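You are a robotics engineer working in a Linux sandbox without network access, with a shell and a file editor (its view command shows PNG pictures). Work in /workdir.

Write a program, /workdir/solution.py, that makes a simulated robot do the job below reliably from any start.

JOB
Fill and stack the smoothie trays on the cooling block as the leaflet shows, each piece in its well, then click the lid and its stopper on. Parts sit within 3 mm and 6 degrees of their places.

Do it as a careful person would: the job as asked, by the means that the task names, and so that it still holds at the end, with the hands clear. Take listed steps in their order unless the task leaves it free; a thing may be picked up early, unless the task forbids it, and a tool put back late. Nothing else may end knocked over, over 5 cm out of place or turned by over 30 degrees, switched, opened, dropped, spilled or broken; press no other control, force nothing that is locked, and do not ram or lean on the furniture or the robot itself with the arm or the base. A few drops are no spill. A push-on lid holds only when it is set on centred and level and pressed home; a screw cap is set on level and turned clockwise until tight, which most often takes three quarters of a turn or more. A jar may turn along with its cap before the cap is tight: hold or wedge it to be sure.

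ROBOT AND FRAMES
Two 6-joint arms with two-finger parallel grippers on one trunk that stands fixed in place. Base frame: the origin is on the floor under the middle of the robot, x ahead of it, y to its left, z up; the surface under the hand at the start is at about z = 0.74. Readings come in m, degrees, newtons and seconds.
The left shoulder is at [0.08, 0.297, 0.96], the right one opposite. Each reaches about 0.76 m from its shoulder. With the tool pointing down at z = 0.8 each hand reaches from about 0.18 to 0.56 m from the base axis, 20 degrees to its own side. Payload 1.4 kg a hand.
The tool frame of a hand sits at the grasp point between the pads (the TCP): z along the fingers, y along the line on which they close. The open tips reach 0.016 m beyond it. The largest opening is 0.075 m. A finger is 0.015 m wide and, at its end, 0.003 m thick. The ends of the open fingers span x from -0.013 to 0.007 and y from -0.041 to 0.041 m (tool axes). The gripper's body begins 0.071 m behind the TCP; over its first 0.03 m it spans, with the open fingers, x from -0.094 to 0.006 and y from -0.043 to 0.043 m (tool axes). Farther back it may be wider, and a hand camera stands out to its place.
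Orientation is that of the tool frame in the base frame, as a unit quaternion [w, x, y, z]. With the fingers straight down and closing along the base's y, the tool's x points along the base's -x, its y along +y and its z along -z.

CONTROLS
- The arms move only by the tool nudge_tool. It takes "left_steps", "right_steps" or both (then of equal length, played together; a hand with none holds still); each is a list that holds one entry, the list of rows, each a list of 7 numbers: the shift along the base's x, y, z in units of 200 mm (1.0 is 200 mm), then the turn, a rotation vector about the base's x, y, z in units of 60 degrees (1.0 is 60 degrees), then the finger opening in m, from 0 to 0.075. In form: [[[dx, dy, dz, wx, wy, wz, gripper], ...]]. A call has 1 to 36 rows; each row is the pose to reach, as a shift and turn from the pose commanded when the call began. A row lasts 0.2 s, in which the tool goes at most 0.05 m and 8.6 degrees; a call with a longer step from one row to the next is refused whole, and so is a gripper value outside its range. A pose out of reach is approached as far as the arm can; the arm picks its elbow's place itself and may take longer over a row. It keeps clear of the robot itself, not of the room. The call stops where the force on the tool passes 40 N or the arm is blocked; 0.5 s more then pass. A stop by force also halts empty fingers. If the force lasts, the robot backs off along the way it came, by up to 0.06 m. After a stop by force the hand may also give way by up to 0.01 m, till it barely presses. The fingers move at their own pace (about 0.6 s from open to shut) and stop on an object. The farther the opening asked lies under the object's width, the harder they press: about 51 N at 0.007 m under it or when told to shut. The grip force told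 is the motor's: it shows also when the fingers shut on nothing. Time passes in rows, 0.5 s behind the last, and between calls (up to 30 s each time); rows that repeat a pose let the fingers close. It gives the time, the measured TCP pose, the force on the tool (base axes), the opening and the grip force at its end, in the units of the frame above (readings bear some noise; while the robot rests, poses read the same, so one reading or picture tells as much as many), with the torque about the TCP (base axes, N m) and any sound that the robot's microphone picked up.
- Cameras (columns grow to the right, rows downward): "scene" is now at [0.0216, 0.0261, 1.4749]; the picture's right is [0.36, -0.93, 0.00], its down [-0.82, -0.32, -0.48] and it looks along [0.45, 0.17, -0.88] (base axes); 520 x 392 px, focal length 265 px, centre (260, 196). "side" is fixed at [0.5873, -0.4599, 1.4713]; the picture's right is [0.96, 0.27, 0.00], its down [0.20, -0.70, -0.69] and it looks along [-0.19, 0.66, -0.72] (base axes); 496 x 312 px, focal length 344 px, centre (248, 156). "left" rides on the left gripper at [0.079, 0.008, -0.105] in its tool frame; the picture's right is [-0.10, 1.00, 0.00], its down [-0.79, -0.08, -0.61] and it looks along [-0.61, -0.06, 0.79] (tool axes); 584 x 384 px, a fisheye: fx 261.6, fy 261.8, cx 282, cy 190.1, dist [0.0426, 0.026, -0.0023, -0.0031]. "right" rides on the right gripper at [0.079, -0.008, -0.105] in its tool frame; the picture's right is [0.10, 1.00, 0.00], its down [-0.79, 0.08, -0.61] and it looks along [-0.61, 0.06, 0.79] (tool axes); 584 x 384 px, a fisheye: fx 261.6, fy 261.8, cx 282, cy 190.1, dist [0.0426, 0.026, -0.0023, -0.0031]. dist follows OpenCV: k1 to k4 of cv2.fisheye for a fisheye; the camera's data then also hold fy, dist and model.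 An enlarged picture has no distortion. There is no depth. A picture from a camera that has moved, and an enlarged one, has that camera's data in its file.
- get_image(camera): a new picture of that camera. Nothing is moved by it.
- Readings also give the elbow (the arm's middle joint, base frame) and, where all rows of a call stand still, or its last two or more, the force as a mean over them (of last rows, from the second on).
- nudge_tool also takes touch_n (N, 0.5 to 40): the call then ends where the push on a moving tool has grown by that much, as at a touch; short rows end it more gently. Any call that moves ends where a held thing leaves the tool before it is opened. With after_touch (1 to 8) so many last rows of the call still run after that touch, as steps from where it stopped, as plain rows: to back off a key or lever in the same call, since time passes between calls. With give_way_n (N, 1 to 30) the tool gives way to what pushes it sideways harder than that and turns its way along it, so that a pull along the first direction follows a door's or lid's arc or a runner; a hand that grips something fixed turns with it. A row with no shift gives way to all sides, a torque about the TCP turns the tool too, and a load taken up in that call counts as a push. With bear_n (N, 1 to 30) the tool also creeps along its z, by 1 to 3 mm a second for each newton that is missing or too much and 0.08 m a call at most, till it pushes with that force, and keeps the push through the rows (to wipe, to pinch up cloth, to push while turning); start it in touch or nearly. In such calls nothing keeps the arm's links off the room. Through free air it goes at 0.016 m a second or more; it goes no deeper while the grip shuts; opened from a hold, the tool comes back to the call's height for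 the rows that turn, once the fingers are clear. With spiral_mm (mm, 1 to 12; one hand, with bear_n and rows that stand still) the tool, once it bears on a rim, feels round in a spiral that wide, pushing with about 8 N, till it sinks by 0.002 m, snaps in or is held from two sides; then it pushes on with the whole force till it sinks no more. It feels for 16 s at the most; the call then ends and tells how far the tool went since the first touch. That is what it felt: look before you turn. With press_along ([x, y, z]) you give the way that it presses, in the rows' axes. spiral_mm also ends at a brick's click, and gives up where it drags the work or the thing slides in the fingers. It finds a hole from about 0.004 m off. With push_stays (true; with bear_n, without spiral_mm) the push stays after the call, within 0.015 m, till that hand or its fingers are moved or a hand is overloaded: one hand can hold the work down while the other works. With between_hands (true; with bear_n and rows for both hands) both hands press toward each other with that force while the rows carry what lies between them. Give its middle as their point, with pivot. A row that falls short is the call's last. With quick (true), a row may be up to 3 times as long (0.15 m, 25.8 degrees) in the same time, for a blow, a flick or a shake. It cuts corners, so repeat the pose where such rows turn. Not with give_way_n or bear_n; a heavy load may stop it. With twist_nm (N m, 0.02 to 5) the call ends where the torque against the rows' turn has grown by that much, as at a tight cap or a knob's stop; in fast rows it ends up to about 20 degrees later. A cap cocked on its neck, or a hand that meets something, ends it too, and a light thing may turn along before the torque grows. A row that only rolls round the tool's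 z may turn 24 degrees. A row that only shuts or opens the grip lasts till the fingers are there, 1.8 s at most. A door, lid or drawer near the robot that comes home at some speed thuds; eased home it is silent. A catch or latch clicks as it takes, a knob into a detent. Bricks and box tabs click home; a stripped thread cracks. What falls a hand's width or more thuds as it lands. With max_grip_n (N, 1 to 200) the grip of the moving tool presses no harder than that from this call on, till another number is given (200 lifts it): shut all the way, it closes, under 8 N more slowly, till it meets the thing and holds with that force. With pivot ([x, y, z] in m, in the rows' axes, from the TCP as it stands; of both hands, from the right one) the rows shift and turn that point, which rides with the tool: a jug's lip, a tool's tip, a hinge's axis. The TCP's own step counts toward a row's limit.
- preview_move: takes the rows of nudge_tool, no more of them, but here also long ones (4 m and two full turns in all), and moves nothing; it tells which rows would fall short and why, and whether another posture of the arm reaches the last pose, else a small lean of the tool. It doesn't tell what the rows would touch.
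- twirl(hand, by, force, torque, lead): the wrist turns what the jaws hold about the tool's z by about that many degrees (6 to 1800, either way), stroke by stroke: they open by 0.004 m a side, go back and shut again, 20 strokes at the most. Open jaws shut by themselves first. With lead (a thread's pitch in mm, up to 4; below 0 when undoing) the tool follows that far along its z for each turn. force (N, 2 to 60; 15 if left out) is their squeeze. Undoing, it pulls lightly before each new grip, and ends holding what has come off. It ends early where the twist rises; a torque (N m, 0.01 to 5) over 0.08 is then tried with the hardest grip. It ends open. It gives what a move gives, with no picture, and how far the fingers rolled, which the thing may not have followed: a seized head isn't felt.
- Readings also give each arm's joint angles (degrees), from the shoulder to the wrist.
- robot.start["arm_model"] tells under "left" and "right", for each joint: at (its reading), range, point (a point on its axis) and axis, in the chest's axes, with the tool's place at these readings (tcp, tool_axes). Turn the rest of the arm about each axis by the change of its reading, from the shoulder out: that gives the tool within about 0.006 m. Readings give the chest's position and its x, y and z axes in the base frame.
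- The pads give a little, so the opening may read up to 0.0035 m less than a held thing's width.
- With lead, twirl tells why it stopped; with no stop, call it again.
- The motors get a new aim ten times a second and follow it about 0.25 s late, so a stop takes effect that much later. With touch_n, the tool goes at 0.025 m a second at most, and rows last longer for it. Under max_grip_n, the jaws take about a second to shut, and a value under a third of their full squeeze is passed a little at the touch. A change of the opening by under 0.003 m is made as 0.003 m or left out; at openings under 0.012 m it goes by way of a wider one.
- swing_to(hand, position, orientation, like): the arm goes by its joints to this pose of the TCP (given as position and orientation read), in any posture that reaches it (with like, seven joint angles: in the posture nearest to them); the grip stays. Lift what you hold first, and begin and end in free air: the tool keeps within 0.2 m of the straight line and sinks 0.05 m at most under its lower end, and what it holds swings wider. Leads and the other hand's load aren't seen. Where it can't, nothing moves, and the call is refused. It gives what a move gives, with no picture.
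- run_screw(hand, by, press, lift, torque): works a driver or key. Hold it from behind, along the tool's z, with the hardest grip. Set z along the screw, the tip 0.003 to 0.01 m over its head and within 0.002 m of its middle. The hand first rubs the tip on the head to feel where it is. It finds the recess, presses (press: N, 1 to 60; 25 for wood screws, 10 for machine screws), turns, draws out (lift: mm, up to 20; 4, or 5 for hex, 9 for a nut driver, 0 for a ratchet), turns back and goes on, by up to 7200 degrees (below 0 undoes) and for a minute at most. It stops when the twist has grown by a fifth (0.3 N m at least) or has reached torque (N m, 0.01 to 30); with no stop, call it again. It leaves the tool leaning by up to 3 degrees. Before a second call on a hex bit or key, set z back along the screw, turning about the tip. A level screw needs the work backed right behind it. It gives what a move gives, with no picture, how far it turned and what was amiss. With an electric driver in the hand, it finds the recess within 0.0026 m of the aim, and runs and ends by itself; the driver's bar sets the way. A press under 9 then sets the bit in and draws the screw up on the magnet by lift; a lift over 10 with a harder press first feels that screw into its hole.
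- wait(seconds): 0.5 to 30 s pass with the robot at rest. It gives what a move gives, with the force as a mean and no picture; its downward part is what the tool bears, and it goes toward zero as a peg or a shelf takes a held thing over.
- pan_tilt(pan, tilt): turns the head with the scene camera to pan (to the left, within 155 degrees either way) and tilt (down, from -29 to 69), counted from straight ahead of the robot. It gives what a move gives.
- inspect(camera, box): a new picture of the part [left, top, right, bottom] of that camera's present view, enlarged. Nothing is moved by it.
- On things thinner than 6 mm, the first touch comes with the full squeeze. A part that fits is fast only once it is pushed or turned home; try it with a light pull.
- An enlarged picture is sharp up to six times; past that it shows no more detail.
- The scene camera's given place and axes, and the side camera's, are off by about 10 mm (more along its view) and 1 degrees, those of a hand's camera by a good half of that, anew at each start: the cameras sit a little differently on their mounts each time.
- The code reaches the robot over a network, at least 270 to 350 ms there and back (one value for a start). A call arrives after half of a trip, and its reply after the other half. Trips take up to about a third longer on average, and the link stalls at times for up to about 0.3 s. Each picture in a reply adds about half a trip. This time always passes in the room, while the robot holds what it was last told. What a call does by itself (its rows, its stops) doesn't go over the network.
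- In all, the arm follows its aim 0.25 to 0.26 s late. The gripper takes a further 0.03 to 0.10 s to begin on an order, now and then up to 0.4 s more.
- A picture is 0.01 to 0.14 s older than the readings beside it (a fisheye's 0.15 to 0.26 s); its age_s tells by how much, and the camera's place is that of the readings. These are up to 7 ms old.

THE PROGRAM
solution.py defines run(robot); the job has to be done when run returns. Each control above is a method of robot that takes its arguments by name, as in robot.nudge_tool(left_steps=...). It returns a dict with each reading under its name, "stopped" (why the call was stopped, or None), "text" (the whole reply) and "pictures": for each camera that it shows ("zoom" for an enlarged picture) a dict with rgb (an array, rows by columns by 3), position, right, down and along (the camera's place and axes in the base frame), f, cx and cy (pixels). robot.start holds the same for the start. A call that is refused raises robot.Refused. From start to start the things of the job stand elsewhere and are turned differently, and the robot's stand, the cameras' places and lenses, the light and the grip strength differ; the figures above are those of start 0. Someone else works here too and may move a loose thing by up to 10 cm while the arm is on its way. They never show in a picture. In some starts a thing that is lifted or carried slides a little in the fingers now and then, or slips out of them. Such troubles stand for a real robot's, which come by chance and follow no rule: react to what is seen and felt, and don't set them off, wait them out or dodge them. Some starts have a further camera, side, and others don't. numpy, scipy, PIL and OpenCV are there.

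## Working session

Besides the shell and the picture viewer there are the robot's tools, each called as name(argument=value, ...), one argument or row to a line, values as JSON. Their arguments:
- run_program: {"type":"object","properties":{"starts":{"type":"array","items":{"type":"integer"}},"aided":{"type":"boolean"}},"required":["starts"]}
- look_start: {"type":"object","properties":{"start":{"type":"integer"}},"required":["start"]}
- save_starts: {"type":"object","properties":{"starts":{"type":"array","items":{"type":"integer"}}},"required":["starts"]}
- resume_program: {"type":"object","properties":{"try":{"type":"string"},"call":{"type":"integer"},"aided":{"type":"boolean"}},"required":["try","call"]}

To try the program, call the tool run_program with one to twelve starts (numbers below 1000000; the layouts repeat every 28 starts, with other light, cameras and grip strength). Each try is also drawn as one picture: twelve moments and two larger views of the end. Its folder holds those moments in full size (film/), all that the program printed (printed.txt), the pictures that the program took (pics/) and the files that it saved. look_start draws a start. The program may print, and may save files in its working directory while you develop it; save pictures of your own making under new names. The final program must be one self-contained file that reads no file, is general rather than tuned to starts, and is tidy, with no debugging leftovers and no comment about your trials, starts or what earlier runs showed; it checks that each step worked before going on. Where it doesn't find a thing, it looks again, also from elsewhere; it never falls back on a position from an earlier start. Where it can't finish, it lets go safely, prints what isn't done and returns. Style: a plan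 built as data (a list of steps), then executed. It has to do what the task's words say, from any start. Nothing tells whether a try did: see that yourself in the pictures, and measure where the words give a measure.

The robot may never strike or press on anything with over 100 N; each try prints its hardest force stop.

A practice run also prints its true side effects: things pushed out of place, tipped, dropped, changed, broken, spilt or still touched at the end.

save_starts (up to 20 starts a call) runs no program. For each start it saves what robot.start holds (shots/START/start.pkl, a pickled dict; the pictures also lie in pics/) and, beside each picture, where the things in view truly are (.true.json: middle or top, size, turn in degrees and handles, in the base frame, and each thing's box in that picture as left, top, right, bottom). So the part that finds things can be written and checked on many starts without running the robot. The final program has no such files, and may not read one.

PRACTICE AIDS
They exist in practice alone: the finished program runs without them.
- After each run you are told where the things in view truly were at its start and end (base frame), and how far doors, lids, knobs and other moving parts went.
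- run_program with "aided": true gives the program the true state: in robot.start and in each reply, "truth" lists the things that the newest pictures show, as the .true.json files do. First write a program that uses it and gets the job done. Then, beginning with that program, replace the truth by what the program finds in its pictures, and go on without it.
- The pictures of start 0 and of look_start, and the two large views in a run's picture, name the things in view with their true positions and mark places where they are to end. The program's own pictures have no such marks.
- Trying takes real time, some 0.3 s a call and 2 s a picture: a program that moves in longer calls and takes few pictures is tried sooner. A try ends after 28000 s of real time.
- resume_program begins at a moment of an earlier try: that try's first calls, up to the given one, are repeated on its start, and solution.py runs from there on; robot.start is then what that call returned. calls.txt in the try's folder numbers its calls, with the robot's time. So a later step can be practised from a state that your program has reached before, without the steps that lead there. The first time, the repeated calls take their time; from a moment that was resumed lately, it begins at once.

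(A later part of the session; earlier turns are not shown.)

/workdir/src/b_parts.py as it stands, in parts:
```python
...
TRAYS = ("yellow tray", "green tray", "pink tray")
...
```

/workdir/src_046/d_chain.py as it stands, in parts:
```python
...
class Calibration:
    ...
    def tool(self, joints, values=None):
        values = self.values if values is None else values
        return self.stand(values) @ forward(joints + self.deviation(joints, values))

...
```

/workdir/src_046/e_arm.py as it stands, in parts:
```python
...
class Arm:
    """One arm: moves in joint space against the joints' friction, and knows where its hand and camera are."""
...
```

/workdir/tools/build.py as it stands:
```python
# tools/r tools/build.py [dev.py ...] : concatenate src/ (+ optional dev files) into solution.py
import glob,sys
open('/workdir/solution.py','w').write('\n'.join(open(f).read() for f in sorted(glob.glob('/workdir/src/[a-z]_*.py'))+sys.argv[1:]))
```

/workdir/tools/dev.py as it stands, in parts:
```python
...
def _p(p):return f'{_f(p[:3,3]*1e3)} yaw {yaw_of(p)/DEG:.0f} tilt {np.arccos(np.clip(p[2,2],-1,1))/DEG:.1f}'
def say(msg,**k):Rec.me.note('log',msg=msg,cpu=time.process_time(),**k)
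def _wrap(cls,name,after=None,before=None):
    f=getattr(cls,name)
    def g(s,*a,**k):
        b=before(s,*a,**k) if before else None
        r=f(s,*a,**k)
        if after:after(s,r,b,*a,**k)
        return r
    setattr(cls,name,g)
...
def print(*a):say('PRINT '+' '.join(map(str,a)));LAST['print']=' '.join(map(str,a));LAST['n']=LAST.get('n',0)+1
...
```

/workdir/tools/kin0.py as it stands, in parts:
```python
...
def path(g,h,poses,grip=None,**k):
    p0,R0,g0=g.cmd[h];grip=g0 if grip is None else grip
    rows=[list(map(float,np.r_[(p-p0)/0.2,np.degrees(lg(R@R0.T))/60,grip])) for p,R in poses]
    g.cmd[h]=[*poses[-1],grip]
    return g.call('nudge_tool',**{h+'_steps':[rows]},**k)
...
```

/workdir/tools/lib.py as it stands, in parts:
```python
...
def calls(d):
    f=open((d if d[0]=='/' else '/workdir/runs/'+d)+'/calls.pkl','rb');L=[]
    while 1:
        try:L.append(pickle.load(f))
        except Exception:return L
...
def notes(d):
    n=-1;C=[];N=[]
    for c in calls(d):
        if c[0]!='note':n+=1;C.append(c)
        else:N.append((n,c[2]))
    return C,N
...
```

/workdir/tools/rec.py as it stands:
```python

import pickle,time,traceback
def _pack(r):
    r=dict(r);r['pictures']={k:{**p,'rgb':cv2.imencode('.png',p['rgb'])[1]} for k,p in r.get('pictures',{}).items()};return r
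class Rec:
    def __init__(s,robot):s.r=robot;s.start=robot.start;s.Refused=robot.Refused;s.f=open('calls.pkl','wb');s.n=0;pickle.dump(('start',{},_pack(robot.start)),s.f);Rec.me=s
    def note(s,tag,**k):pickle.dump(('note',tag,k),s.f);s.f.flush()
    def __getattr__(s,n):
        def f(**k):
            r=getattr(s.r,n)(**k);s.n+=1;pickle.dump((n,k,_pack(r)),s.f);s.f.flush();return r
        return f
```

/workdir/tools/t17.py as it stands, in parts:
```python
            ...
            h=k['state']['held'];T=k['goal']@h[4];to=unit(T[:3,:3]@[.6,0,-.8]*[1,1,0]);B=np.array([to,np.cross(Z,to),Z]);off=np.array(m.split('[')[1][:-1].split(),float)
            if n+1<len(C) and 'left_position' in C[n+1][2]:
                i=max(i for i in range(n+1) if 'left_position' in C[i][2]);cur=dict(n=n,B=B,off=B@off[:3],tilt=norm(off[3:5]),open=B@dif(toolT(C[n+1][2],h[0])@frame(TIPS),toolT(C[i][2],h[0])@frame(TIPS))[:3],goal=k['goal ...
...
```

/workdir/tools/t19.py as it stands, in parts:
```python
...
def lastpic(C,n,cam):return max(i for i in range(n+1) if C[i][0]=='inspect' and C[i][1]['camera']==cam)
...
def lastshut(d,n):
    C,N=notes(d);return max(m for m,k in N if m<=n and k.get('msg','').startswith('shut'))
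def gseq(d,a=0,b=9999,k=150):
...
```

run_program(
  starts=[400,401],
)

```text
start 400: the program ran to its end; ended at 1866 s after 1021 calls; force stops 0; side effects: none; picture: runs/048_start400/film.png
truly, at the start (base frame, m): cooling block middle [0.426, 0.282, 0.755], turned 100.0 degrees; yellow freezer tray middle [0.475, 0.67, 0.768], turned -90.0 degrees; banana round middle [0.332, -0.037, 0.76], turned 10.0 degrees; banana round middle [0.329, 0.021, 0.76], turned 13.0 degrees; banana round middle [0.332, 0.078, 0.76], turned 11.0 degrees; large date middle [0.384, 0.02, 0.758], turned -8.0 degrees; large date middle [0.385, 0.077, 0.758], turned 0.0 degrees; green freezer tray middle [0.332, 0.494, 0.768], turned 0.0 degrees; banana round middle [0.332, 0.132, 0.76], turned 11.0 degrees; dried apricot middle [0.277, 0.019, 0.758], turned -10.0 degrees; banana round middle [0.438, -0.083, 0.76], turned 79.0 degrees; brazil nut middle [0.385, -0.09, 0.758], turned -1.0 degrees; brazil nut middle [0.386, -0.038, 0.758], turned 1.0 degrees; pink freezer tray middle [0.297, 0.706, 0.768], turned -72.0 degrees; dried apricot middle [0.225, 0.063, 0.753], turned 84.0 degrees; banana round middle [0.214, -0.037, 0.755], turned 39.0 degrees
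truly, at the end (base frame, m): cooling block middle [0.425, 0.282, 0.755], turned 100.0 degrees; yellow freezer tray middle [0.425, 0.281, 0.783], turned -80.0 degrees; banana round middle [0.442, 0.337, 0.813], turned 70.0 degrees; banana round middle [0.441, 0.338, 0.782], turned 46.0 degrees; banana round middle [0.407, 0.225, 0.782], turned 38.0 degrees; large date middle [0.387, 0.324, 0.842], turned -79.0 degrees; large date middle [0.461, 0.237, 0.78], turned -79.0 degrees; green freezer tray middle [0.425, 0.281, 0.814], turned -80.0 degrees; banana round middle [0.425, 0.282, 0.782], turned 12.0 degrees; dried apricot middle [0.404, 0.224, 0.842], turned 45.0 degrees; banana round middle [0.424, 0.281, 0.844], turned 95.0 degrees; brazil nut middle [0.386, 0.325, 0.811], turned -80.0 degrees; brazil nut middle [0.462, 0.238, 0.811], turned -79.0 degrees; pink freezer tray middle [0.424, 0.28, 0.845], turned -80.0 degrees; dried apricot middle [0.442, 0.336, 0.842], turned 173.0 degrees; banana round middle [0.407, 0.225, 0.813], turned -84.0 degrees
nut in the green tray (long 2): the nut can't be put down as it is held
apricot in the pink tray (round 2): the apricot can't be put down as it is held
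All steps are done.

start 401: the program ran to its end; ended at 2101 s after 1076 calls; force stops 0; side effects: none; picture: runs/048_start401/film.png
truly, at the start (base frame, m): cooling block middle [0.553, 0.241, 0.755], turned -97.0 degrees; yellow freezer tray middle [0.575, 0.62, 0.768], turned -90.0 degrees; banana round middle [0.432, -0.087, 0.76], turned 10.0 degrees; banana round middle [0.429, -0.029, 0.76], turned 13.0 degrees; banana round middle [0.384, 0.131, 0.75], turned -9.0 degrees; large date middle [0.484, -0.03, 0.758], turned -8.0 degrees; large date middle [0.485, 0.027, 0.758], turned 0.0 degrees; green freezer tray middle [0.54, 0.432, 0.768], turned 0.0 degrees; banana round middle [0.432, 0.082, 0.76], turned 11.0 degrees; dried apricot middle [0.409, 0.02, 0.758], turned 174.0 degrees; banana round middle [0.336, -0.143, 0.76], turned -4.0 degrees; brazil nut middle [0.516, -0.141, 0.758], turned -146.0 degrees; brazil nut middle [0.486, -0.088, 0.758], turned 1.0 degrees; pink freezer tray middle [0.415, 0.62, 0.768], turned -90.0 degrees; dried apricot middle [0.345, 0.03, 0.758], turned -142.0 degrees; banana round middle [0.376, -0.084, 0.76], turned -11.0 degrees
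truly, at the end (base frame, m): cooling block middle [0.553, 0.241, 0.755], turned -98.0 degrees; yellow freezer tray middle [0.553, 0.241, 0.783], turned -98.0 degrees; banana round middle [0.518, 0.193, 0.813], turned 60.0 degrees; banana round middle [0.586, 0.29, 0.782], turned 54.0 degrees; banana round middle [0.518, 0.193, 0.782], turned 76.0 degrees; large date middle [0.573, 0.189, 0.842], turned 83.0 degrees; large date middle [0.531, 0.295, 0.842], turned 82.0 degrees; green freezer tray middle [0.552, 0.242, 0.814], turned -98.0 degrees; banana round middle [0.552, 0.242, 0.782], turned 21.0 degrees; dried apricot middle [0.52, 0.195, 0.842], turned -147.0 degrees; banana round middle [0.55, 0.243, 0.844], turned 50.0 degrees; brazil nut middle [0.53, 0.295, 0.811], turned 83.0 degrees; brazil nut middle [0.573, 0.189, 0.811], turned 84.0 degrees; pink freezer tray middle [0.552, 0.242, 0.845], turned -98.0 degrees; dried apricot middle [0.587, 0.29, 0.842], turned 152.0 degrees; banana round middle [0.585, 0.29, 0.813], turned 49.0 degrees
All steps are done.
```

```bash
cd /workdir; ls runs/048_start400 runs/048_start400/film; python -c "
import cv2
for s in (400,401):print(cv2.imread(f'runs/048_start{s}/film.png').shape)"; cat runs/048_start400/printed.txt | tail -3; du -sh runs/048*; cp solution.py solution_048.py
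```

```text
runs/048_start400:
calls.txt
film
film.png
pics
printed.txt
solution.py

runs/048_start400/film:
00_0s.png
01_52s.png
02_113s.png
03_182s.png
04_288s.png
05_449s.png
06_626s.png
07_822s.png
08_1016s.png
09_1251s.png
10_1542s.png
11_1866s.png
(1000, 1280, 3)
(1000, 1280, 3)
nut in the green tray (long 2): the nut can't be put down as it is held
apricot in the pink tray (round 2): the apricot can't be put down as it is held
All steps are done.
138M	runs/048_start400
151M	runs/048_start401
```

View /workdir/runs/048_start400/film.png

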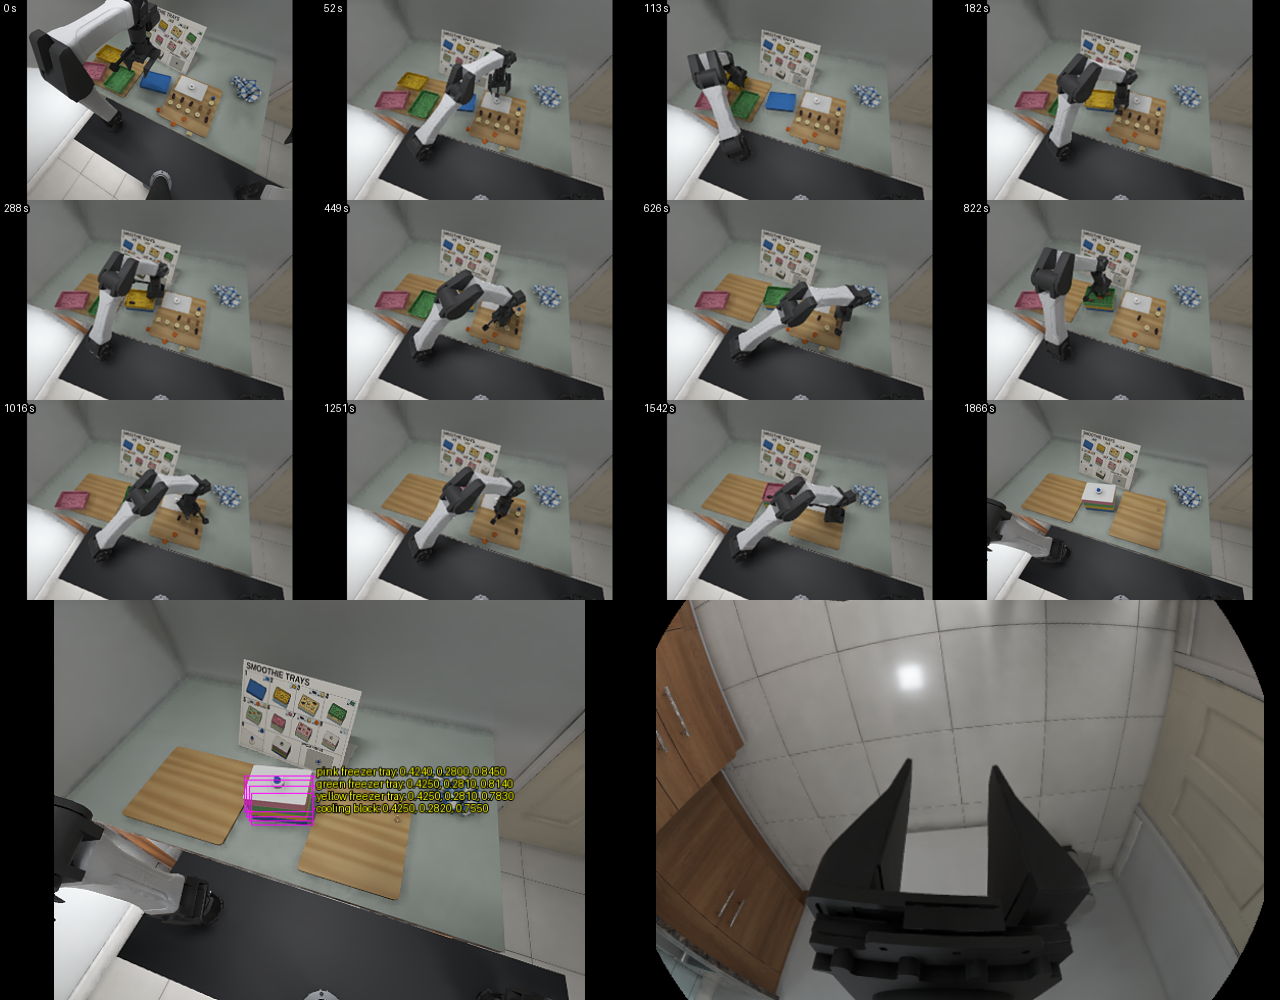

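```bash
cd /workdir; rm -rf runs/048*/pics; cat tools/x5.py | head -30
```

```text
def experiment(robot):
    rel=Worker.release;once=[]
    def release(w):
        g=w.held
        if g.thing.kind=='stopper' and not g.direct and not once:
            once.append(1);a=g.arm;rel(w);a.opening=0.;p=a.tool
            a.glide([a.calibration.joints(moved(p,(0,-.025,0))),a.calibration.joints(moved(p,(0,-.025,-.016))),a.calibration.joints(moved(p,(0,.012,-.016))),a.calibration.joints(moved(p,(0,.012,.02)))],.005);return
        rel(w)
    Worker.release=release
    w=Worker(robot);left=carry_out(w,[s for s in make_plan() if s.action!='fill']);w.leave();print('left',len(left))
```

```bash
cd /workdir; tools/r <<'E'
from t19 import *
import os
P=Counter();out=[]
for d in sorted(glob.glob('runs/03[3-9]*')+glob.glob('runs/04[0-7]*')):
    if not os.path.exists(d+'/calls.pkl'):continue
    C,N=notes(d[5:]);M=[(n,k['msg']) for n,k in N if 'msg' in k];o=[]
    kind=None
    for i,(n,m) in enumerate(M):
        if m.startswith('approach'):kind=m.split()[2]
        if m.startswith('shut'):P[kind]+=1;s=n
        if m.startswith('PRINT') and ('left the' in m or 'not in the hand' in m or 'slip' in m or 'leaves' in m):
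            th=any('thud' in str(c[2].get('heard')) for c in C[s:n+3]);o.append(f"{kind[:3]}+{n-s}{'T'*th}{'v' if 'not in the hand' in m else ''}")
    if o:out.append(d[5:8]+':'+d[14:]+' '+' '.join(o[:6]))
print(P);print(' | '.join(out))
E
```

```text
Counter({'banana': 388, 'date': 333, 'nut': 91, 'apricot': 79, 'stopper': 43, 'green': 26, 'yellow': 25, 'lid': 25, 'pink': 24, None: 1})
033:14 ban+4T | 039:153 dat+2v | 039:155 dat+2v dat+3 dat+2v dat+2v dat+2v | 039:158 dat+16 dat+32 dat+49 sto+8 | 039:162 ban+2v ban+2v ban+7 ban+10 | 039:163 ban+2v ban+14 dat+2v dat+2v dat+2v dat+2v | 039:165 dat+3 ban+12 | 039:167 dat+2v ban+3 dat+2v dat+2v | 041:158 ban+1 ban+1 ban+1 dat+1 dat+1 | 041:162 ban+1 ban+1 dat+1 | 041:165 ban+1 dat+1 dat+1 | 041:6 ban+1 dat+1 | 041:9 ban+1 dat+1 | 042:158 nut+1 | 042:165 ban+5T nut+3 | 042:6 ban+-265 ban+3 nut+19 apr+32 | 042:9 ban+-181 ban+19 ban+22 dat+21 dat+37 nut+1 | 043:165 ban+1 ban+3 | 043:9 ban+3 | 045:293 ban+36 ban+38 ban+44 ban+35 | 046:295 ban+3 gre+5v | 046:303 dat+7 apr+3 | 046:305 ban+2v | 046:307 ban+35 | 046:308 ban+31 | 046:310 ban+33 ban+23 dat+30 | 046:313 dat+12 ban+3 ban+16 ban+34 ban+51 | 047:307 ban+7 ban+25 ban+7 ban+24
```

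```bash
cd /workdir; cat tools/x8.py; tools/r <<'E'
from t19 import *
d='047_start307'
C,N=notes(d)
for n,k in N:
    if k.get('msg','').startswith('PRINT') and 'left the' in k['msg']:
        print(n,k['msg'][:170]);s=lastshut(d,n);gseq(d,s-3,n+2,20)
        print([ (t['centre'],t['tilt']) for t in C[lastpic(C,n+6,'scene')][2].get('truth',[]) if 'banana' in t['name'] and norm(np.subtract(t['centre'],C[n][2]['left_position'])[:2])<.05],C[n][2]['left_position'])
E
```

```text
_sh=Arm.shut
def _shut(s,f,w):
    o=s.opening
    for i in range(3):_sh(s,f,w);s.open(o)
    _sh(s,f,w)
Arm.shut=_shut
def experiment(robot):
    w=Worker(robot);w.get_ready()
    for i,t in enumerate(w.room.all("banana")[:6]+w.room.all("date")[:4]):
        try:
            w.recover();w.pick(w.choose([t],None),None);a=w.held.arm
            w.stand_by();w.check_hold();w.put_back();w.park(a)
        except Setback as e:print(e);w.leave()
110 PRINT the right arm did not get there: stopped in row 3 (right hand): the held thing left the tool; the commanded pose is now the measured one
047_start307 11 [200]30.0>31.9 [200]36.2>35.8 [200]31.2>30.8 [200]28.9>28.8/5.7 [200]42.2>41.8 [200]32.2>31.9 [200]30.0>31.9 [200]36.2>35.8 [200]31.2>30.8 [200]28.9>28.8/4.7! [200]42.2>41.8
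[] [-0.0256, 0.5314, 0.9778]
128 PRINT the right arm did not get there: stopped in row 2 (right hand): the held thing left the tool; the commanded pose is now the measured one
047_start307 17 [200]30.0>31.9 [200]36.2>35.8 [200]31.2>30.8 [200]28.9>28.8/5.7 [200]42.2>41.8 [200]32.2>31.9 [200]30.0>31.9 [200]36.2>35.8 [200]31.2>30.8 [200]28.9>28.8/4.7! [200]42.2>41.8 [200]32.2>31.9 [200]30.0>31.9 [200]36.2>35.8 [200]31.2>30.8/0.5 [200]28.9>28.8/5.2! [200]42.2>41.8
[] [-0.0255, 0.5317, 0.9778]
193 PRINT the right arm did not get there: stopped in row 3 (right hand): the held thing left the tool; the commanded pose is now the measured one
047_start307 11 [200]30.0>31.9 [200]35.6>35.8 [200]30.6>30.8 [200]28.9>28.8/5.2 [200]42.2>41.8 [200]32.2>31.9 [200]30.0>31.9 [200]36.2>35.8 [200]31.2>30.8 [200]28.9>28.8/5.6! [200]42.2>41.8
[] [-0.0255, 0.5318, 0.9778]
210 PRINT the right arm did not get there: stopped in row 3 (right hand): the held thing left the tool; the commanded pose is now the measured one
047_start307 17 [200]30.0>31.9 [200]35.6>35.8 [200]30.6>30.8 [200]28.9>28.8/5.2 [200]42.2>41.8 [200]32.2>31.9 [200]30.0>31.9 [200]36.2>35.8 [200]31.2>30.8 [200]28.9>28.8/5.6! [200]42.2>41.8 [200]32.2>31.9 [200]30.0>31.9 [200]36.2>35.8 [200]31.2>30.8 [200]28.9>28.8/4.9! [200]42.2>41.8
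[] [-0.0255, 0.5318, 0.9778]
```

```bash
cd /workdir; cat > tools/x10.py <<'E'

# practice harness: let go of a carried thing at a random row, to exercise the recovery
_H={'rows':None}
_nudge=Arm.nudge
def _nudge2(s,shifts,spins,**o):
    w=_H.get('w')
    if _H['rows'] is None or not w.held or w.held.arm is not s:return _nudge(s,shifts,spins,**o)
    k=_H['rows']
    if k>=len(shifts):_H['rows']-=len(shifts);return _nudge(s,shifts,spins,**o)
    _H['rows']=None;op=s.opening
    if k:
        r=_nudge(s,shifts[:k],spins[:k],**o)
        if r['stopped']:return r
    say(f'PRINT DROP {w.held.thing.kind} at {_p(s.tool@inv(w.held.hold))}')
    s.opening=min(s.gap+.008,.075);_nudge(s,np.zeros((4,3)),np.zeros((4,3)))
    s.opening=op;r=dict(_nudge(s,np.zeros((6,3)),np.zeros((6,3))));r['stopped']='harness';return r
Arm.nudge=_nudge2
_shut0=Arm.shut
def _shut2(s,force,width):
    _shut0(s,force,width);kind=_H['kind'];R=_H['rng']
    _H['rows']=int(R.integers(4,62)) if R.random()<{'stopper':.4,'lid':.25}.get(kind,.08 if kind in TRAYS else .14) else None
Arm.shut=_shut2
def _pk(w,g,seat):_H.update(w=w,kind=g.thing.kind,rows=None);_H.setdefault('rng',np.random.default_rng(int(w.robot.start['pictures']['scene']['rgb'].sum())))
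_wrap(Worker,'pick',before=_pk)
E
tools/r tools/build.py tools/rec.py tools/dev.py tools/x10.py; python -c "import solution"
```

```text
(no output)
```

run_program(
  starts=[402,403,404,405,406,407,408,409,410,411,412,413],
  aided=true,
)

```text
start 402: the program ran to its end; ended at 955 s after 593 calls; force stops 0; side effects: none; picture: runs/049_start402/film.png
truly, at the start (base frame, m): cooling block middle [0.432, 0.194, 0.755], turned -6.0 degrees; yellow freezer tray middle [0.469, 0.563, 0.768], turned -91.0 degrees; banana round middle [0.211, -0.183, 0.755], turned -103.0 degrees; banana round middle [0.329, -0.078, 0.76], turned 13.0 degrees; banana round middle [0.332, -0.021, 0.76], turned 11.0 degrees; large date middle [0.446, -0.19, 0.758], turned 173.0 degrees; large date middle [0.385, -0.023, 0.758], turned 0.0 degrees; green freezer tray middle [0.43, 0.376, 0.768], turned -1.0 degrees; banana round middle [0.332, 0.032, 0.76], turned 11.0 degrees; dried apricot middle [0.277, -0.081, 0.758], turned -10.0 degrees; banana round middle [0.306, -0.193, 0.76], turned -130.0 degrees; brazil nut middle [0.225, -0.125, 0.748], turned -88.0 degrees; brazil nut middle [0.387, -0.17, 0.758], turned 173.0 degrees; pink freezer tray middle [0.263, 0.449, 0.768], turned -92.0 degrees; dried apricot middle [0.274, -0.024, 0.758], turned -18.0 degrees; banana round middle [0.386, -0.072, 0.76], turned 48.0 degrees
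truly, at the end (base frame, m): cooling block middle [0.432, 0.195, 0.755], turned -6.0 degrees; yellow freezer tray middle [0.431, 0.195, 0.783], turned 174.0 degrees; banana round middle [0.211, -0.183, 0.755], turned -103.0 degrees; banana round middle [0.329, -0.078, 0.76], turned 13.0 degrees; banana round middle [0.383, 0.228, 0.782], turned 96.0 degrees; large date middle [0.446, -0.19, 0.758], turned 173.0 degrees; large date middle [0.379, 0.173, 0.78], turned -5.0 degrees; green freezer tray middle [0.431, 0.196, 0.814], turned -6.0 degrees; banana round middle [0.432, 0.195, 0.782], turned 72.0 degrees; dried apricot middle [0.277, -0.081, 0.758], turned -10.0 degrees; banana round middle [0.306, -0.193, 0.76], turned -130.0 degrees; brazil nut middle [0.225, -0.125, 0.748], turned -88.0 degrees; brazil nut middle [0.484, 0.22, 0.811], turned 174.0 degrees; pink freezer tray middle [0.263, 0.449, 0.768], turned -92.0 degrees; dried apricot middle [0.274, -0.024, 0.758], turned -18.0 degrees; banana round middle [0.48, 0.162, 0.782], turned -10.0 degrees
cpu 57 prints 21 Not done: nut in the green tray (long 2); apricot in the green tray (m

start 403: the program ran to its end; ended at 3356 s after 1745 calls; force stops 0; side effects: none; picture: runs/049_start403/film.png
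truly, at the start (base frame, m): cooling block middle [0.488, 0.183, 0.755], turned 99.0 degrees; yellow freezer tray middle [0.623, 0.566, 0.768], turned -90.0 degrees; banana round middle [0.482, -0.136, 0.76], turned 10.0 degrees; banana round middle [0.479, -0.078, 0.76], turned 13.0 degrees; banana round middle [0.595, -0.167, 0.76], turned 177.0 degrees; large date middle [0.534, -0.08, 0.758], turned -8.0 degrees; large date middle [0.535, -0.023, 0.758], turned 0.0 degrees; green freezer tray middle [0.484, 0.385, 0.768], turned 1.0 degrees; banana round middle [0.482, 0.032, 0.76], turned 11.0 degrees; dried apricot middle [0.48, -0.024, 0.758], turned -170.0 degrees; banana round middle [0.372, -0.154, 0.755], turned 91.0 degrees; brazil nut middle [0.698, -0.223, 0.758], turned 62.0 degrees; brazil nut middle [0.432, -0.188, 0.758], turned 100.0 degrees; pink freezer tray middle [0.463, 0.566, 0.768], turned -90.0 degrees; dried apricot middle [0.424, -0.024, 0.758], turned -18.0 degrees; banana round middle [0.426, -0.134, 0.76], turned -11.0 degrees
truly, at the end (base frame, m): cooling block middle [0.488, 0.183, 0.755], turned 99.0 degrees; yellow freezer tray middle [0.488, 0.183, 0.783], turned -81.0 degrees; banana round middle [0.469, 0.129, 0.813], turned 63.0 degrees; banana round middle [0.487, 0.183, 0.782], turned 38.0 degrees; banana round middle [0.488, 0.184, 0.844], turned -110.0 degrees; large date middle [0.524, 0.139, 0.842], turned 101.0 degrees; large date middle [0.525, 0.139, 0.78], turned -80.0 degrees; green freezer tray middle [0.489, 0.183, 0.814], turned -81.0 degrees; banana round middle [0.506, 0.239, 0.782], turned 47.0 degrees; dried apricot middle [0.47, 0.131, 0.842], turned -143.0 degrees; banana round middle [0.507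, 0.239, 0.813], turned -165.0 degrees; brazil nut middle [0.451, 0.23, 0.811], turned 98.0 degrees; brazil nut middle [0.525, 0.137, 0.811], turned 98.0 degrees; pink freezer tray middle [0.489, 0.184, 0.845], turned -82.0 degrees; dried apricot middle [0.507, 0.239, 0.842], turned 18.0 degrees; banana round middle [0.468, 0.128, 0.782], turned 20.0 degrees
cpu 154 prints 26 Not done: stopper on the lid

start 404: the program ran to its end; ended at 2754 s after 1461 calls; force stops 0; side effects: none; picture: runs/049_start404/film.png
truly, at the start (base frame, m): cooling block middle [0.331, 0.264, 0.755], turned 177.0 degrees; yellow freezer tray middle [0.464, 0.644, 0.768], turned -92.0 degrees; banana round middle [0.332, -0.037, 0.76], turned 10.0 degrees; banana round middle [0.272, -0.092, 0.76], turned 165.0 degrees; banana round middle [0.332, 0.078, 0.76], turned 11.0 degrees; large date middle [0.384, 0.02, 0.758], turned -8.0 degrees; large date middle [0.39, 0.086, 0.758], turned 129.0 degrees; green freezer tray middle [0.403, 0.443, 0.768], turned -9.0 degrees; banana round middle [0.332, 0.132, 0.76], turned 11.0 degrees; dried apricot middle [0.277, 0.019, 0.758], turned -10.0 degrees; banana round middle [0.221, -0.005, 0.755], turned 133.0 degrees; brazil nut middle [0.569, -0.129, 0.749], turned 56.0 degrees; brazil nut middle [0.386, -0.038, 0.758], turned 1.0 degrees; pink freezer tray middle [0.304, 0.648, 0.768], turned -92.0 degrees; dried apricot middle [0.274, 0.076, 0.758], turned -18.0 degrees; banana round middle [0.276, -0.034, 0.76], turned -11.0 degrees
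truly, at the end (base frame, m): cooling block middle [0.333, 0.264, 0.755], turned 177.0 degrees; yellow freezer tray middle [0.334, 0.265, 0.783], turned 176.0 degrees; banana round middle [0.382, 0.235, 0.782], turned -5.0 degrees; banana round middle [0.286, 0.296, 0.813], turned 152.0 degrees; banana round middle [0.286, 0.296, 0.782], turned 16.0 degrees; large date middle [0.283, 0.24, 0.78], turned -3.0 degrees; large date middle [0.384, 0.29, 0.78], turned 176.0 degrees; green freezer tray middle [0.334, 0.266, 0.814], turned -4.0 degrees; banana round middle [0.333, 0.265, 0.782], turned 11.0 degrees; dried apricot middle [0.386, 0.239, 0.842], turned 132.0 degrees; banana round middle [0.337, 0.268, 0.844], turned -117.0 degrees; brazil nut middle [0.384, 0.291, 0.811], turned -4.0 degrees; brazil nut middle [0.285, 0.24, 0.811], turned -2.0 degrees; pink freezer tray middle [0.335, 0.266, 0.845], turned 176.0 degrees; dried apricot middle [0.288, 0.298, 0.842], turned 4.0 degrees; banana round middle [0.386, 0.236, 0.813], turned 14.0 degrees
cpu 104 prints 25 Not done: stopper on the lid

start 405: the program ran to its end; ended at 2280 s after 1255 calls; force stops 0; side effects: none; picture: runs/049_start405/film.png
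truly, at the start (base frame, m): cooling block middle [0.515, 0.194, 0.755], turned -88.0 degrees; yellow freezer tray middle [0.575, 0.57, 0.768], turned -90.0 degrees; banana round middle [0.432, -0.137, 0.76], turned 10.0 degrees; banana round middle [0.429, -0.079, 0.76], turned 13.0 degrees; banana round middle [0.432, -0.022, 0.76], turned 11.0 degrees; large date middle [0.484, -0.08, 0.758], turned -8.0 degrees; large date middle [0.485, -0.023, 0.758], turned 0.0 degrees; green freezer tray middle [0.54, 0.382, 0.768], turned 0.0 degrees; banana round middle [0.482, 0.043, 0.76], turned 69.0 degrees; dried apricot middle [0.377, -0.081, 0.758], turned -10.0 degrees; banana round middle [0.371, -0.21, 0.76], turned 165.0 degrees; brazil nut middle [0.529, -0.182, 0.758], turned -139.0 degrees; brazil nut middle [0.486, -0.138, 0.758], turned 1.0 degrees; pink freezer tray middle [0.415, 0.57, 0.768], turned -90.0 degrees; dried apricot middle [0.558, 0.032, 0.758], turned -2.0 degrees; banana round middle [0.337, -0.151, 0.76], turned 29.0 degrees
truly, at the end (base frame, m): cooling block middle [0.516, 0.194, 0.755], turned -88.0 degrees; yellow freezer tray middle [0.515, 0.195, 0.783], turned -88.0 degrees; banana round middle [0.538, 0.248, 0.813], turned 58.0 degrees; banana round middle [0.539, 0.248, 0.782], turned 56.0 degrees; banana round middle [0.489, 0.142, 0.782], turned 56.0 degrees; large date middle [0.481, 0.244, 0.843], turned -89.0 degrees; large date middle [0.484, 0.243, 0.78], turned -87.0 degrees; green freezer tray middle [0.514, 0.195, 0.814], turned -88.0 degrees; banana round middle [0.515, 0.195, 0.782], turned 94.0 degrees; dried apricot middle [0.489, 0.143, 0.842], turned 87.0 degrees; banana round middle [0.513, 0.195,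 0.844], turned -131.0 degrees; brazil nut middle [0.483, 0.244, 0.811], turned -87.0 degrees; brazil nut middle [0.545, 0.145, 0.811], turned -90.0 degrees; pink freezer tray middle [0.514, 0.196, 0.845], turned -88.0 degrees; dried apricot middle [0.537, 0.25, 0.842], turned 8.0 degrees; banana round middle [0.49, 0.142, 0.813], turned 81.0 degrees
cpu 73 prints 10 All steps are done.

start 406: the program ran to its end; ended at 2257 s after 1228 calls; force stops 0; side effects: none; picture: runs/049_start406/film.png
truly, at the start (base frame, m): cooling block middle [0.534, 0.189, 0.755], turned 160.0 degrees; yellow freezer tray middle [0.575, 0.57, 0.768], turned -90.0 degrees; banana round middle [0.432, -0.137, 0.76], turned 10.0 degrees; banana round middle [0.429, -0.079, 0.76], turned 13.0 degrees; banana round middle [0.432, -0.022, 0.76], turned 11.0 degrees; large date middle [0.524, -0.154, 0.758], turned 4.0 degrees; large date middle [0.485, -0.023, 0.758], turned 0.0 degrees; green freezer tray middle [0.536, 0.399, 0.768], turned -2.0 degrees; banana round middle [0.432, 0.032, 0.76], turned 11.0 degrees; dried apricot middle [0.377, -0.081, 0.758], turned -10.0 degrees; banana round middle [0.323, -0.152, 0.755], turned 174.0 degrees; brazil nut middle [0.519, -0.208, 0.758], turned -69.0 degrees; brazil nut middle [0.437, -0.203, 0.758], turned 155.0 degrees; pink freezer tray middle [0.415, 0.57, 0.768], turned -90.0 degrees; dried apricot middle [0.374, -0.024, 0.758], turned -18.0 degrees; banana round middle [0.376, -0.134, 0.76], turned -11.0 degrees
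truly, at the end (base frame, m): cooling block middle [0.534, 0.189, 0.755], turned 160.0 degrees; yellow freezer tray middle [0.534, 0.188, 0.783], turned 160.0 degrees; banana round middle [0.534, 0.187, 0.844], turned 59.0 degrees; banana round middle [0.574, 0.144, 0.782], turned 42.0 degrees; banana round middle [0.496, 0.231, 0.782], turned -161.0 degrees; large date middle [0.478, 0.177, 0.842], turned -21.0 degrees; large date middle [0.478, 0.179, 0.78], turned -20.0 degrees; green freezer tray middle [0.535, 0.187, 0.814], turned -21.0 degrees; banana round middle [0.534, 0.187, 0.782], turned 41.0 degrees; dried apricot middle [0.496, 0.23, 0.842], turned 178.0 degrees; banana round middle [0.573, 0.142, 0.813], turned -123.0 degrees; brazil nut middle [0.477, 0.178, 0.811], turned -21.0 degrees; brazil nut middle [0.592, 0.196, 0.811], turned -19.0 degrees; pink freezer tray middle [0.535, 0.186, 0.845], turned 159.0 degrees; dried apricot middle [0.536, 0.186, 0.811], turned 8.0 degrees; banana round middle [0.495, 0.232, 0.813], turned 119.0 degrees
cpu 78 prints 10 All steps are done.

start 407: the program ran to its end; ended at 4564 s after 2472 calls; force stops 0; side effects: none; picture: runs/049_start407/film.png
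truly, at the start (base frame, m): cooling block middle [0.456, 0.102, 0.755], turned -178.0 degrees; yellow freezer tray middle [0.525, 0.47, 0.768], turned -90.0 degrees; banana round middle [0.328, -0.277, 0.76], turned 12.0 degrees; banana round middle [0.348, -0.224, 0.76], turned -8.0 degrees; banana round middle [0.382, -0.122, 0.76], turned 11.0 degrees; large date middle [0.434, -0.18, 0.758], turned -8.0 degrees; large date middle [0.435, -0.123, 0.758], turned 0.0 degrees; green freezer tray middle [0.49, 0.282, 0.768], turned 0.0 degrees; banana round middle [0.382, -0.068, 0.76], turned 11.0 degrees; dried apricot middle [0.271, -0.202, 0.751], turned -16.0 degrees; banana round middle [0.272, -0.267, 0.755], turned -126.0 degrees; brazil nut middle [0.435, -0.29, 0.758], turned -1.0 degrees; brazil nut middle [0.58, -0.313, 0.758], turned 166.0 degrees; pink freezer tray middle [0.356, 0.532, 0.768], turned -72.0 degrees; dried apricot middle [0.324, -0.149, 0.758], turned 96.0 degrees; banana round middle [0.441, -0.238, 0.76], turned 116.0 degrees
truly, at the end (base frame, m): cooling block middle [0.456, 0.102, 0.755], turned -178.0 degrees; yellow freezer tray middle [0.456, 0.101, 0.783], turned -178.0 degrees; banana round middle [0.508, 0.075, 0.813], turned -14.0 degrees; banana round middle [0.508, 0.076, 0.782], turned 36.0 degrees; banana round middle [0.403, 0.127, 0.782], turned 64.0 degrees; large date middle [0.406, 0.07, 0.842], turned 2.0 degrees; large date middle [0.407, 0.071, 0.78], turned 2.0 degrees; green freezer tray middle [0.455, 0.101, 0.814], turned 2.0 degrees; banana round middle [0.456, 0.101, 0.782], turned 36.0 degrees; dried apricot middle [0.509, 0.074, 0.842], turned -149.0 degrees; banana round middle [0.455, 0.1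, 0.844], turned 178.0 degrees; brazil nut middle [0.505, 0.132, 0.811], turned -178.0 degrees; brazil nut middle [0.408, 0.07, 0.811], turned 2.0 degrees; pink freezer tray middle [0.454, 0.1, 0.845], turned -178.0 degrees; dried apricot middle [0.402, 0.123, 0.842], turned 62.0 degrees; banana round middle [0.402, 0.126, 0.813], turned -167.0 degrees
cpu 189 prints 23 Not done: stopper on the lid

start 408: the program ran to its end; ended at 4231 s after 2327 calls; force stops 0; side effects: none; picture: runs/049_start408/film.png
truly, at the start (base frame, m): cooling block middle [0.347, 0.09, 0.755], turned 18.0 degrees; yellow freezer tray middle [0.523, 0.47, 0.768], turned -14.0 degrees; banana round middle [0.332, -0.236, 0.76], turned 10.0 degrees; banana round middle [0.329, -0.178, 0.76], turned 13.0 degrees; banana round middle [0.332, -0.121, 0.76], turned 11.0 degrees; large date middle [0.384, -0.18, 0.758], turned -8.0 degrees; large date middle [0.385, -0.123, 0.758], turned 0.0 degrees; green freezer tray middle [0.44, 0.282, 0.768], turned 0.0 degrees; banana round middle [0.333, -0.068, 0.76], turned 11.0 degrees; dried apricot middle [0.278, -0.181, 0.758], turned -10.0 degrees; banana round middle [0.276, -0.29, 0.76], turned -16.0 degrees; brazil nut middle [0.385, -0.29, 0.758], turned -1.0 degrees; brazil nut middle [0.386, -0.238, 0.758], turned 1.0 degrees; pink freezer tray middle [0.315, 0.47, 0.768], turned -90.0 degrees; dried apricot middle [0.274, -0.124, 0.758], turned -18.0 degrees; banana round middle [0.276, -0.234, 0.76], turned -11.0 degrees
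truly, at the end (base frame, m): cooling block middle [0.347, 0.09, 0.755], turned 18.0 degrees; yellow freezer tray middle [0.346, 0.09, 0.783], turned 18.0 degrees; banana round middle [0.288, 0.1, 0.813], turned -37.0 degrees; banana round middle [0.289, 0.101, 0.782], turned -62.0 degrees; banana round middle [0.405, 0.08, 0.782], turned 20.0 degrees; large date middle [0.386, 0.132, 0.842], turned 17.0 degrees; large date middle [0.384, 0.133, 0.78], turned 17.0 degrees; green freezer tray middle [0.346, 0.09, 0.814], turned 18.0 degrees; banana round middle [0.347, 0.09, 0.782], turned -10.0 degrees; dried apricot middle [0.288, 0.098, 0.842], turned -26.0 degrees; banana round middle [0.345, 0.089, 0.844], turned -45.0 degrees; brazil nut middle [0.385, 0.134, 0.811], turned 17.0 degrees; brazil nut middle [0.307, 0.048, 0.811], turned 18.0 degrees; pink freezer tray middle [0.346, 0.089, 0.845], turned -163.0 degrees; dried apricot middle [0.346, 0.089, 0.811], turned 52.0 degrees; banana round middle [0.402, 0.081, 0.813], turned 136.0 degrees
cpu 169 prints 25 Not done: stopper on the lid

start 409: the program ran to its end; ended at 2061 s after 1080 calls; force stops 0; side effects: none; picture: runs/049_start409/film.png
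truly, at the start (base frame, m): cooling block middle [0.431, 0.138, 0.755], turned -78.0 degrees; yellow freezer tray middle [0.484, 0.522, 0.768], turned -2.0 degrees; banana round middle [0.332, -0.186, 0.76], turned 10.0 degrees; banana round middle [0.437, -0.254, 0.76], turned 15.0 degrees; banana round middle [0.332, -0.071, 0.76], turned 11.0 degrees; large date middle [0.384, -0.13, 0.758], turned -8.0 degrees; large date middle [0.385, -0.073, 0.758], turned 0.0 degrees; green freezer tray middle [0.421, 0.34, 0.768], turned -3.0 degrees; banana round middle [0.332, -0.018, 0.76], turned 11.0 degrees; dried apricot middle [0.277, -0.131, 0.758], turned -10.0 degrees; banana round middle [0.276, -0.24, 0.76], turned -16.0 degrees; brazil nut middle [0.392, -0.251, 0.758], turned -95.0 degrees; brazil nut middle [0.386, -0.188, 0.758], turned 1.0 degrees; pink freezer tray middle [0.305, 0.534, 0.768], turned -93.0 degrees; dried apricot middle [0.274, -0.074, 0.758], turned -18.0 degrees; banana round middle [0.276, -0.184, 0.76], turned -11.0 degrees
truly, at the end (base frame, m): cooling block middle [0.431, 0.139, 0.755], turned -78.0 degrees; yellow freezer tray middle [0.43, 0.139, 0.783], turned -78.0 degrees; banana round middle [0.447, 0.196, 0.813], turned 89.0 degrees; banana round middle [0.432, 0.14, 0.844], turned 51.0 degrees; banana round middle [0.446, 0.196, 0.782], turned 124.0 degrees; large date middle [0.47, 0.099, 0.842], turned -77.0 degrees; large date middle [0.391, 0.182, 0.78], turned -79.0 degrees; green freezer tray middle [0.431, 0.14, 0.814], turned -78.0 degrees; banana round middle [0.43, 0.139, 0.782], turned 56.0 degrees; dried apricot middle [0.446, 0.198, 0.842], turned 63.0 degrees; banana round middle [0.416, 0.084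, 0.813], turned 52.0 degrees; brazil nut middle [0.392, 0.184, 0.811], turned -78.0 degrees; brazil nut middle [0.47, 0.098, 0.811], turned -78.0 degrees; pink freezer tray middle [0.431, 0.141, 0.845], turned 102.0 degrees; dried apricot middle [0.431, 0.14, 0.811], turned 5.0 degrees; banana round middle [0.414, 0.082, 0.782], turned 69.0 degrees
cpu 62 prints 9 All steps are done.

start 410: the program ran to its end; ended at 3464 s after 1811 calls; force stops 0; side effects: none; picture: runs/049_start410/film.png
truly, at the start (base frame, m): cooling block middle [0.396, 0.142, 0.755], turned -162.0 degrees; yellow freezer tray middle [0.621, 0.516, 0.766], turned 78.0 degrees; banana round middle [0.447, -0.215, 0.76], turned 49.0 degrees; banana round middle [0.379, -0.128, 0.76], turned 13.0 degrees; banana round middle [0.382, -0.071, 0.76], turned 11.0 degrees; large date middle [0.44, -0.14, 0.758], turned 68.0 degrees; large date middle [0.435, -0.073, 0.758], turned 0.0 degrees; green freezer tray middle [0.49, 0.332, 0.768], turned 0.0 degrees; banana round middle [0.382, -0.018, 0.76], turned 11.0 degrees; dried apricot middle [0.327, -0.13, 0.758], turned -10.0 degrees; banana round middle [0.326, -0.24, 0.76], turned -16.0 degrees; brazil nut middle [0.606, -0.271, 0.758], turned 15.0 degrees; brazil nut middle [0.508, -0.24, 0.758], turned -102.0 degrees; pink freezer tray middle [0.365, 0.52, 0.768], turned -90.0 degrees; dried apricot middle [0.275, -0.06, 0.753], turned 73.0 degrees; banana round middle [0.275, -0.177, 0.755], turned -6.0 degrees
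truly, at the end (base frame, m): cooling block middle [0.396, 0.143, 0.755], turned -162.0 degrees; yellow freezer tray middle [0.396, 0.143, 0.783], turned 18.0 degrees; banana round middle [0.447, -0.215, 0.76], turned 49.0 degrees; banana round middle [0.454, 0.133, 0.782], turned 26.0 degrees; banana round middle [0.339, 0.153, 0.782], turned -53.0 degrees; large date middle [0.44, -0.14, 0.758], turned 68.0 degrees; large date middle [0.358, 0.1, 0.78], turned 18.0 degrees; green freezer tray middle [0.396, 0.144, 0.814], turned 18.0 degrees; banana round middle [0.396, 0.143, 0.782], turned 46.0 degrees; dried apricot middle [0.327, -0.131, 0.758], turned -10.0 degrees; banana round middle [0.326, -0.24, 0.76], turned -16.0 degrees; brazil nut middle [0.606, -0.271, 0.758], turned 15.0 degrees; brazil nut middle [0.508, -0.24, 0.758], turned -102.0 degrees; pink freezer tray middle [0.365, 0.52, 0.768], turned -90.0 degrees; dried apricot middle [0.275, -0.06, 0.753], turned 73.0 degrees; banana round middle [0.275, -0.177, 0.755], turned -6.0 degrees
cpu 184 prints 20 Not done: nut in the green tray (long 1); nut in the green tray (long

start 411: the program ran to its end; ended at 2430 s after 1298 calls; force stops 0; side effects: none; picture: runs/049_start411/film.png
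truly, at the start (base frame, m): cooling block middle [0.43, 0.225, 0.755], turned 178.0 degrees; yellow freezer tray middle [0.652, 0.622, 0.768], turned -35.0 degrees; banana round middle [0.432, -0.086, 0.76], turned 10.0 degrees; banana round middle [0.379, -0.059, 0.76], turned -160.0 degrees; banana round middle [0.432, 0.029, 0.76], turned 11.0 degrees; large date middle [0.484, -0.03, 0.758], turned -8.0 degrees; large date middle [0.485, 0.027, 0.758], turned 0.0 degrees; green freezer tray middle [0.47, 0.41, 0.768], turned 25.0 degrees; banana round middle [0.432, 0.106, 0.76], turned 1.0 degrees; dried apricot middle [0.56, -0.116, 0.758], turned -136.0 degrees; banana round middle [0.376, -0.14, 0.76], turned -16.0 degrees; brazil nut middle [0.485, -0.139, 0.758], turned -1.0 degrees; brazil nut middle [0.5, -0.105, 0.758], turned -1.0 degrees; pink freezer tray middle [0.46, 0.647, 0.768], turned -89.0 degrees; dried apricot middle [0.374, 0.026, 0.758], turned -18.0 degrees; banana round middle [0.321, -0.041, 0.755], turned -124.0 degrees
truly, at the end (base frame, m): cooling block middle [0.43, 0.225, 0.755], turned 178.0 degrees; yellow freezer tray middle [0.43, 0.225, 0.783], turned 179.0 degrees; banana round middle [0.482, 0.196, 0.813], turned 42.0 degrees; banana round middle [0.38, 0.253, 0.813], turned 120.0 degrees; banana round middle [0.38, 0.254, 0.782], turned -68.0 degrees; large date middle [0.481, 0.253, 0.842], turned -2.0 degrees; large date middle [0.38, 0.197, 0.78], turned -1.0 degrees; green freezer tray middle [0.431, 0.225, 0.814], turned -2.0 degrees; banana round middle [0.43, 0.226, 0.782], turned -1.0 degrees; dried apricot middle [0.482, 0.197, 0.842], turned -118.0 degrees; banana round middle [0.43, 0.225, 0.844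], turned 22.0 degrees; brazil nut middle [0.381, 0.198, 0.811], turned 179.0 degrees; brazil nut middle [0.48, 0.252, 0.811], turned -1.0 degrees; pink freezer tray middle [0.43, 0.225, 0.845], turned 178.0 degrees; dried apricot middle [0.379, 0.253, 0.842], turned -86.0 degrees; banana round middle [0.481, 0.195, 0.782], turned -10.0 degrees
cpu 83 prints 10 All steps are done.

start 412: the program ran to its end; ended at 2410 s after 1189 calls; force stops 0; side effects: none; picture: runs/049_start412/film.png
truly, at the start (base frame, m): cooling block middle [0.405, 0.185, 0.755], turned -88.0 degrees; yellow freezer tray middle [0.574, 0.572, 0.766], turned -105.0 degrees; banana round middle [0.332, -0.136, 0.76], turned 10.0 degrees; banana round middle [0.329, -0.078, 0.76], turned 13.0 degrees; banana round middle [0.332, -0.021, 0.76], turned 11.0 degrees; large date middle [0.384, -0.08, 0.758], turned -8.0 degrees; large date middle [0.385, -0.023, 0.758], turned 0.0 degrees; green freezer tray middle [0.44, 0.382, 0.768], turned 0.0 degrees; banana round middle [0.332, 0.032, 0.76], turned 11.0 degrees; dried apricot middle [0.277, -0.081, 0.758], turned -10.0 degrees; banana round middle [0.259, -0.146, 0.76], turned -145.0 degrees; brazil nut middle [0.385, -0.19, 0.758], turned -1.0 degrees; brazil nut middle [0.386, -0.138, 0.758], turned 1.0 degrees; pink freezer tray middle [0.297, 0.626, 0.768], turned -1.0 degrees; dried apricot middle [0.221, -0.024, 0.751], turned 62.0 degrees; banana round middle [0.224, -0.079, 0.755], turned 13.0 degrees
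truly, at the end (base frame, m): cooling block middle [0.404, 0.185, 0.755], turned -88.0 degrees; yellow freezer tray middle [0.404, 0.186, 0.783], turned -88.0 degrees; banana round middle [0.43, 0.239, 0.813], turned 75.0 degrees; banana round middle [0.429, 0.238, 0.782], turned -16.0 degrees; banana round middle [0.378, 0.133, 0.782], turned 149.0 degrees; large date middle [0.431, 0.137, 0.842], turned -85.0 degrees; large date middle [0.434, 0.136, 0.78], turned -88.0 degrees; green freezer tray middle [0.403, 0.186, 0.814], turned -88.0 degrees; banana round middle [0.404, 0.186, 0.782], turned 72.0 degrees; dried apricot middle [0.403, 0.186, 0.811], turned 39.0 degrees; banana round middle [0.378, 0.133, 0.813], turned -63.0 degrees; brazil nut middle [0.372, 0.237, 0.811], turned -88.0 degrees; brazil nut middle [0.433, 0.137, 0.811], turned 90.0 degrees; pink freezer tray middle [0.402, 0.187, 0.845], turned -88.0 degrees; dried apricot middle [0.428, 0.238, 0.842], turned -50.0 degrees; banana round middle [0.403, 0.187, 0.844], turned 81.0 degrees
cpu 67 prints 10 All steps are done.

start 413: the program ran to its end; ended at 2213 s after 1189 calls; force stops 0; side effects: none; picture: runs/049_start413/film.png
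truly, at the start (base frame, m): cooling block middle [0.459, 0.183, 0.755], turned -88.0 degrees; yellow freezer tray middle [0.548, 0.569, 0.768], turned 66.0 degrees; banana round middle [0.348, -0.201, 0.76], turned 130.0 degrees; banana round middle [0.379, -0.079, 0.76], turned 13.0 degrees; banana round middle [0.431, -0.019, 0.76], turned 105.0 degrees; large date middle [0.447, -0.078, 0.758], turned -59.0 degrees; large date middle [0.263, -0.098, 0.749], turned 96.0 degrees; green freezer tray middle [0.488, 0.38, 0.768], turned 1.0 degrees; banana round middle [0.363, -0.005, 0.76], turned 68.0 degrees; dried apricot middle [0.327, -0.081, 0.758], turned -10.0 degrees; banana round middle [0.26, -0.198, 0.755], turned -101.0 degrees; brazil nut middle [0.435, -0.19, 0.758], turned -1.0 degrees; brazil nut middle [0.436, -0.138, 0.758], turned 1.0 degrees; pink freezer tray middle [0.361, 0.566, 0.768], turned -89.0 degrees; dried apricot middle [0.297, 0.015, 0.758], turned 154.0 degrees; banana round middle [0.326, -0.134, 0.76], turned -11.0 degrees
truly, at the end (base frame, m): cooling block middle [0.459, 0.183, 0.755], turned -88.0 degrees; yellow freezer tray middle [0.458, 0.184, 0.783], turned 92.0 degrees; banana round middle [0.432, 0.131, 0.813], turned 154.0 degrees; banana round middle [0.484, 0.237, 0.782], turned 71.0 degrees; banana round middle [0.458, 0.183, 0.782], turned 132.0 degrees; large date middle [0.489, 0.134, 0.78], turned -88.0 degrees; large date middle [0.487, 0.135, 0.842], turned -88.0 degrees; green freezer tray middle [0.457, 0.184, 0.814], turned -88.0 degrees; banana round middle [0.433, 0.13, 0.782], turned 112.0 degrees; dried apricot middle [0.481, 0.238, 0.842], turned 32.0 degrees; banana round middle [0.457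, 0.185, 0.844], turned -19.0 degrees; brazil nut middle [0.488, 0.136, 0.811], turned 92.0 degrees; brazil nut middle [0.427, 0.234, 0.811], turned -88.0 degrees; pink freezer tray middle [0.457, 0.185, 0.845], turned 92.0 degrees; dried apricot middle [0.432, 0.132, 0.842], turned -41.0 degrees; banana round middle [0.483, 0.236, 0.813], turned 31.0 degrees
cpu 74 prints 4 All steps are done.
```

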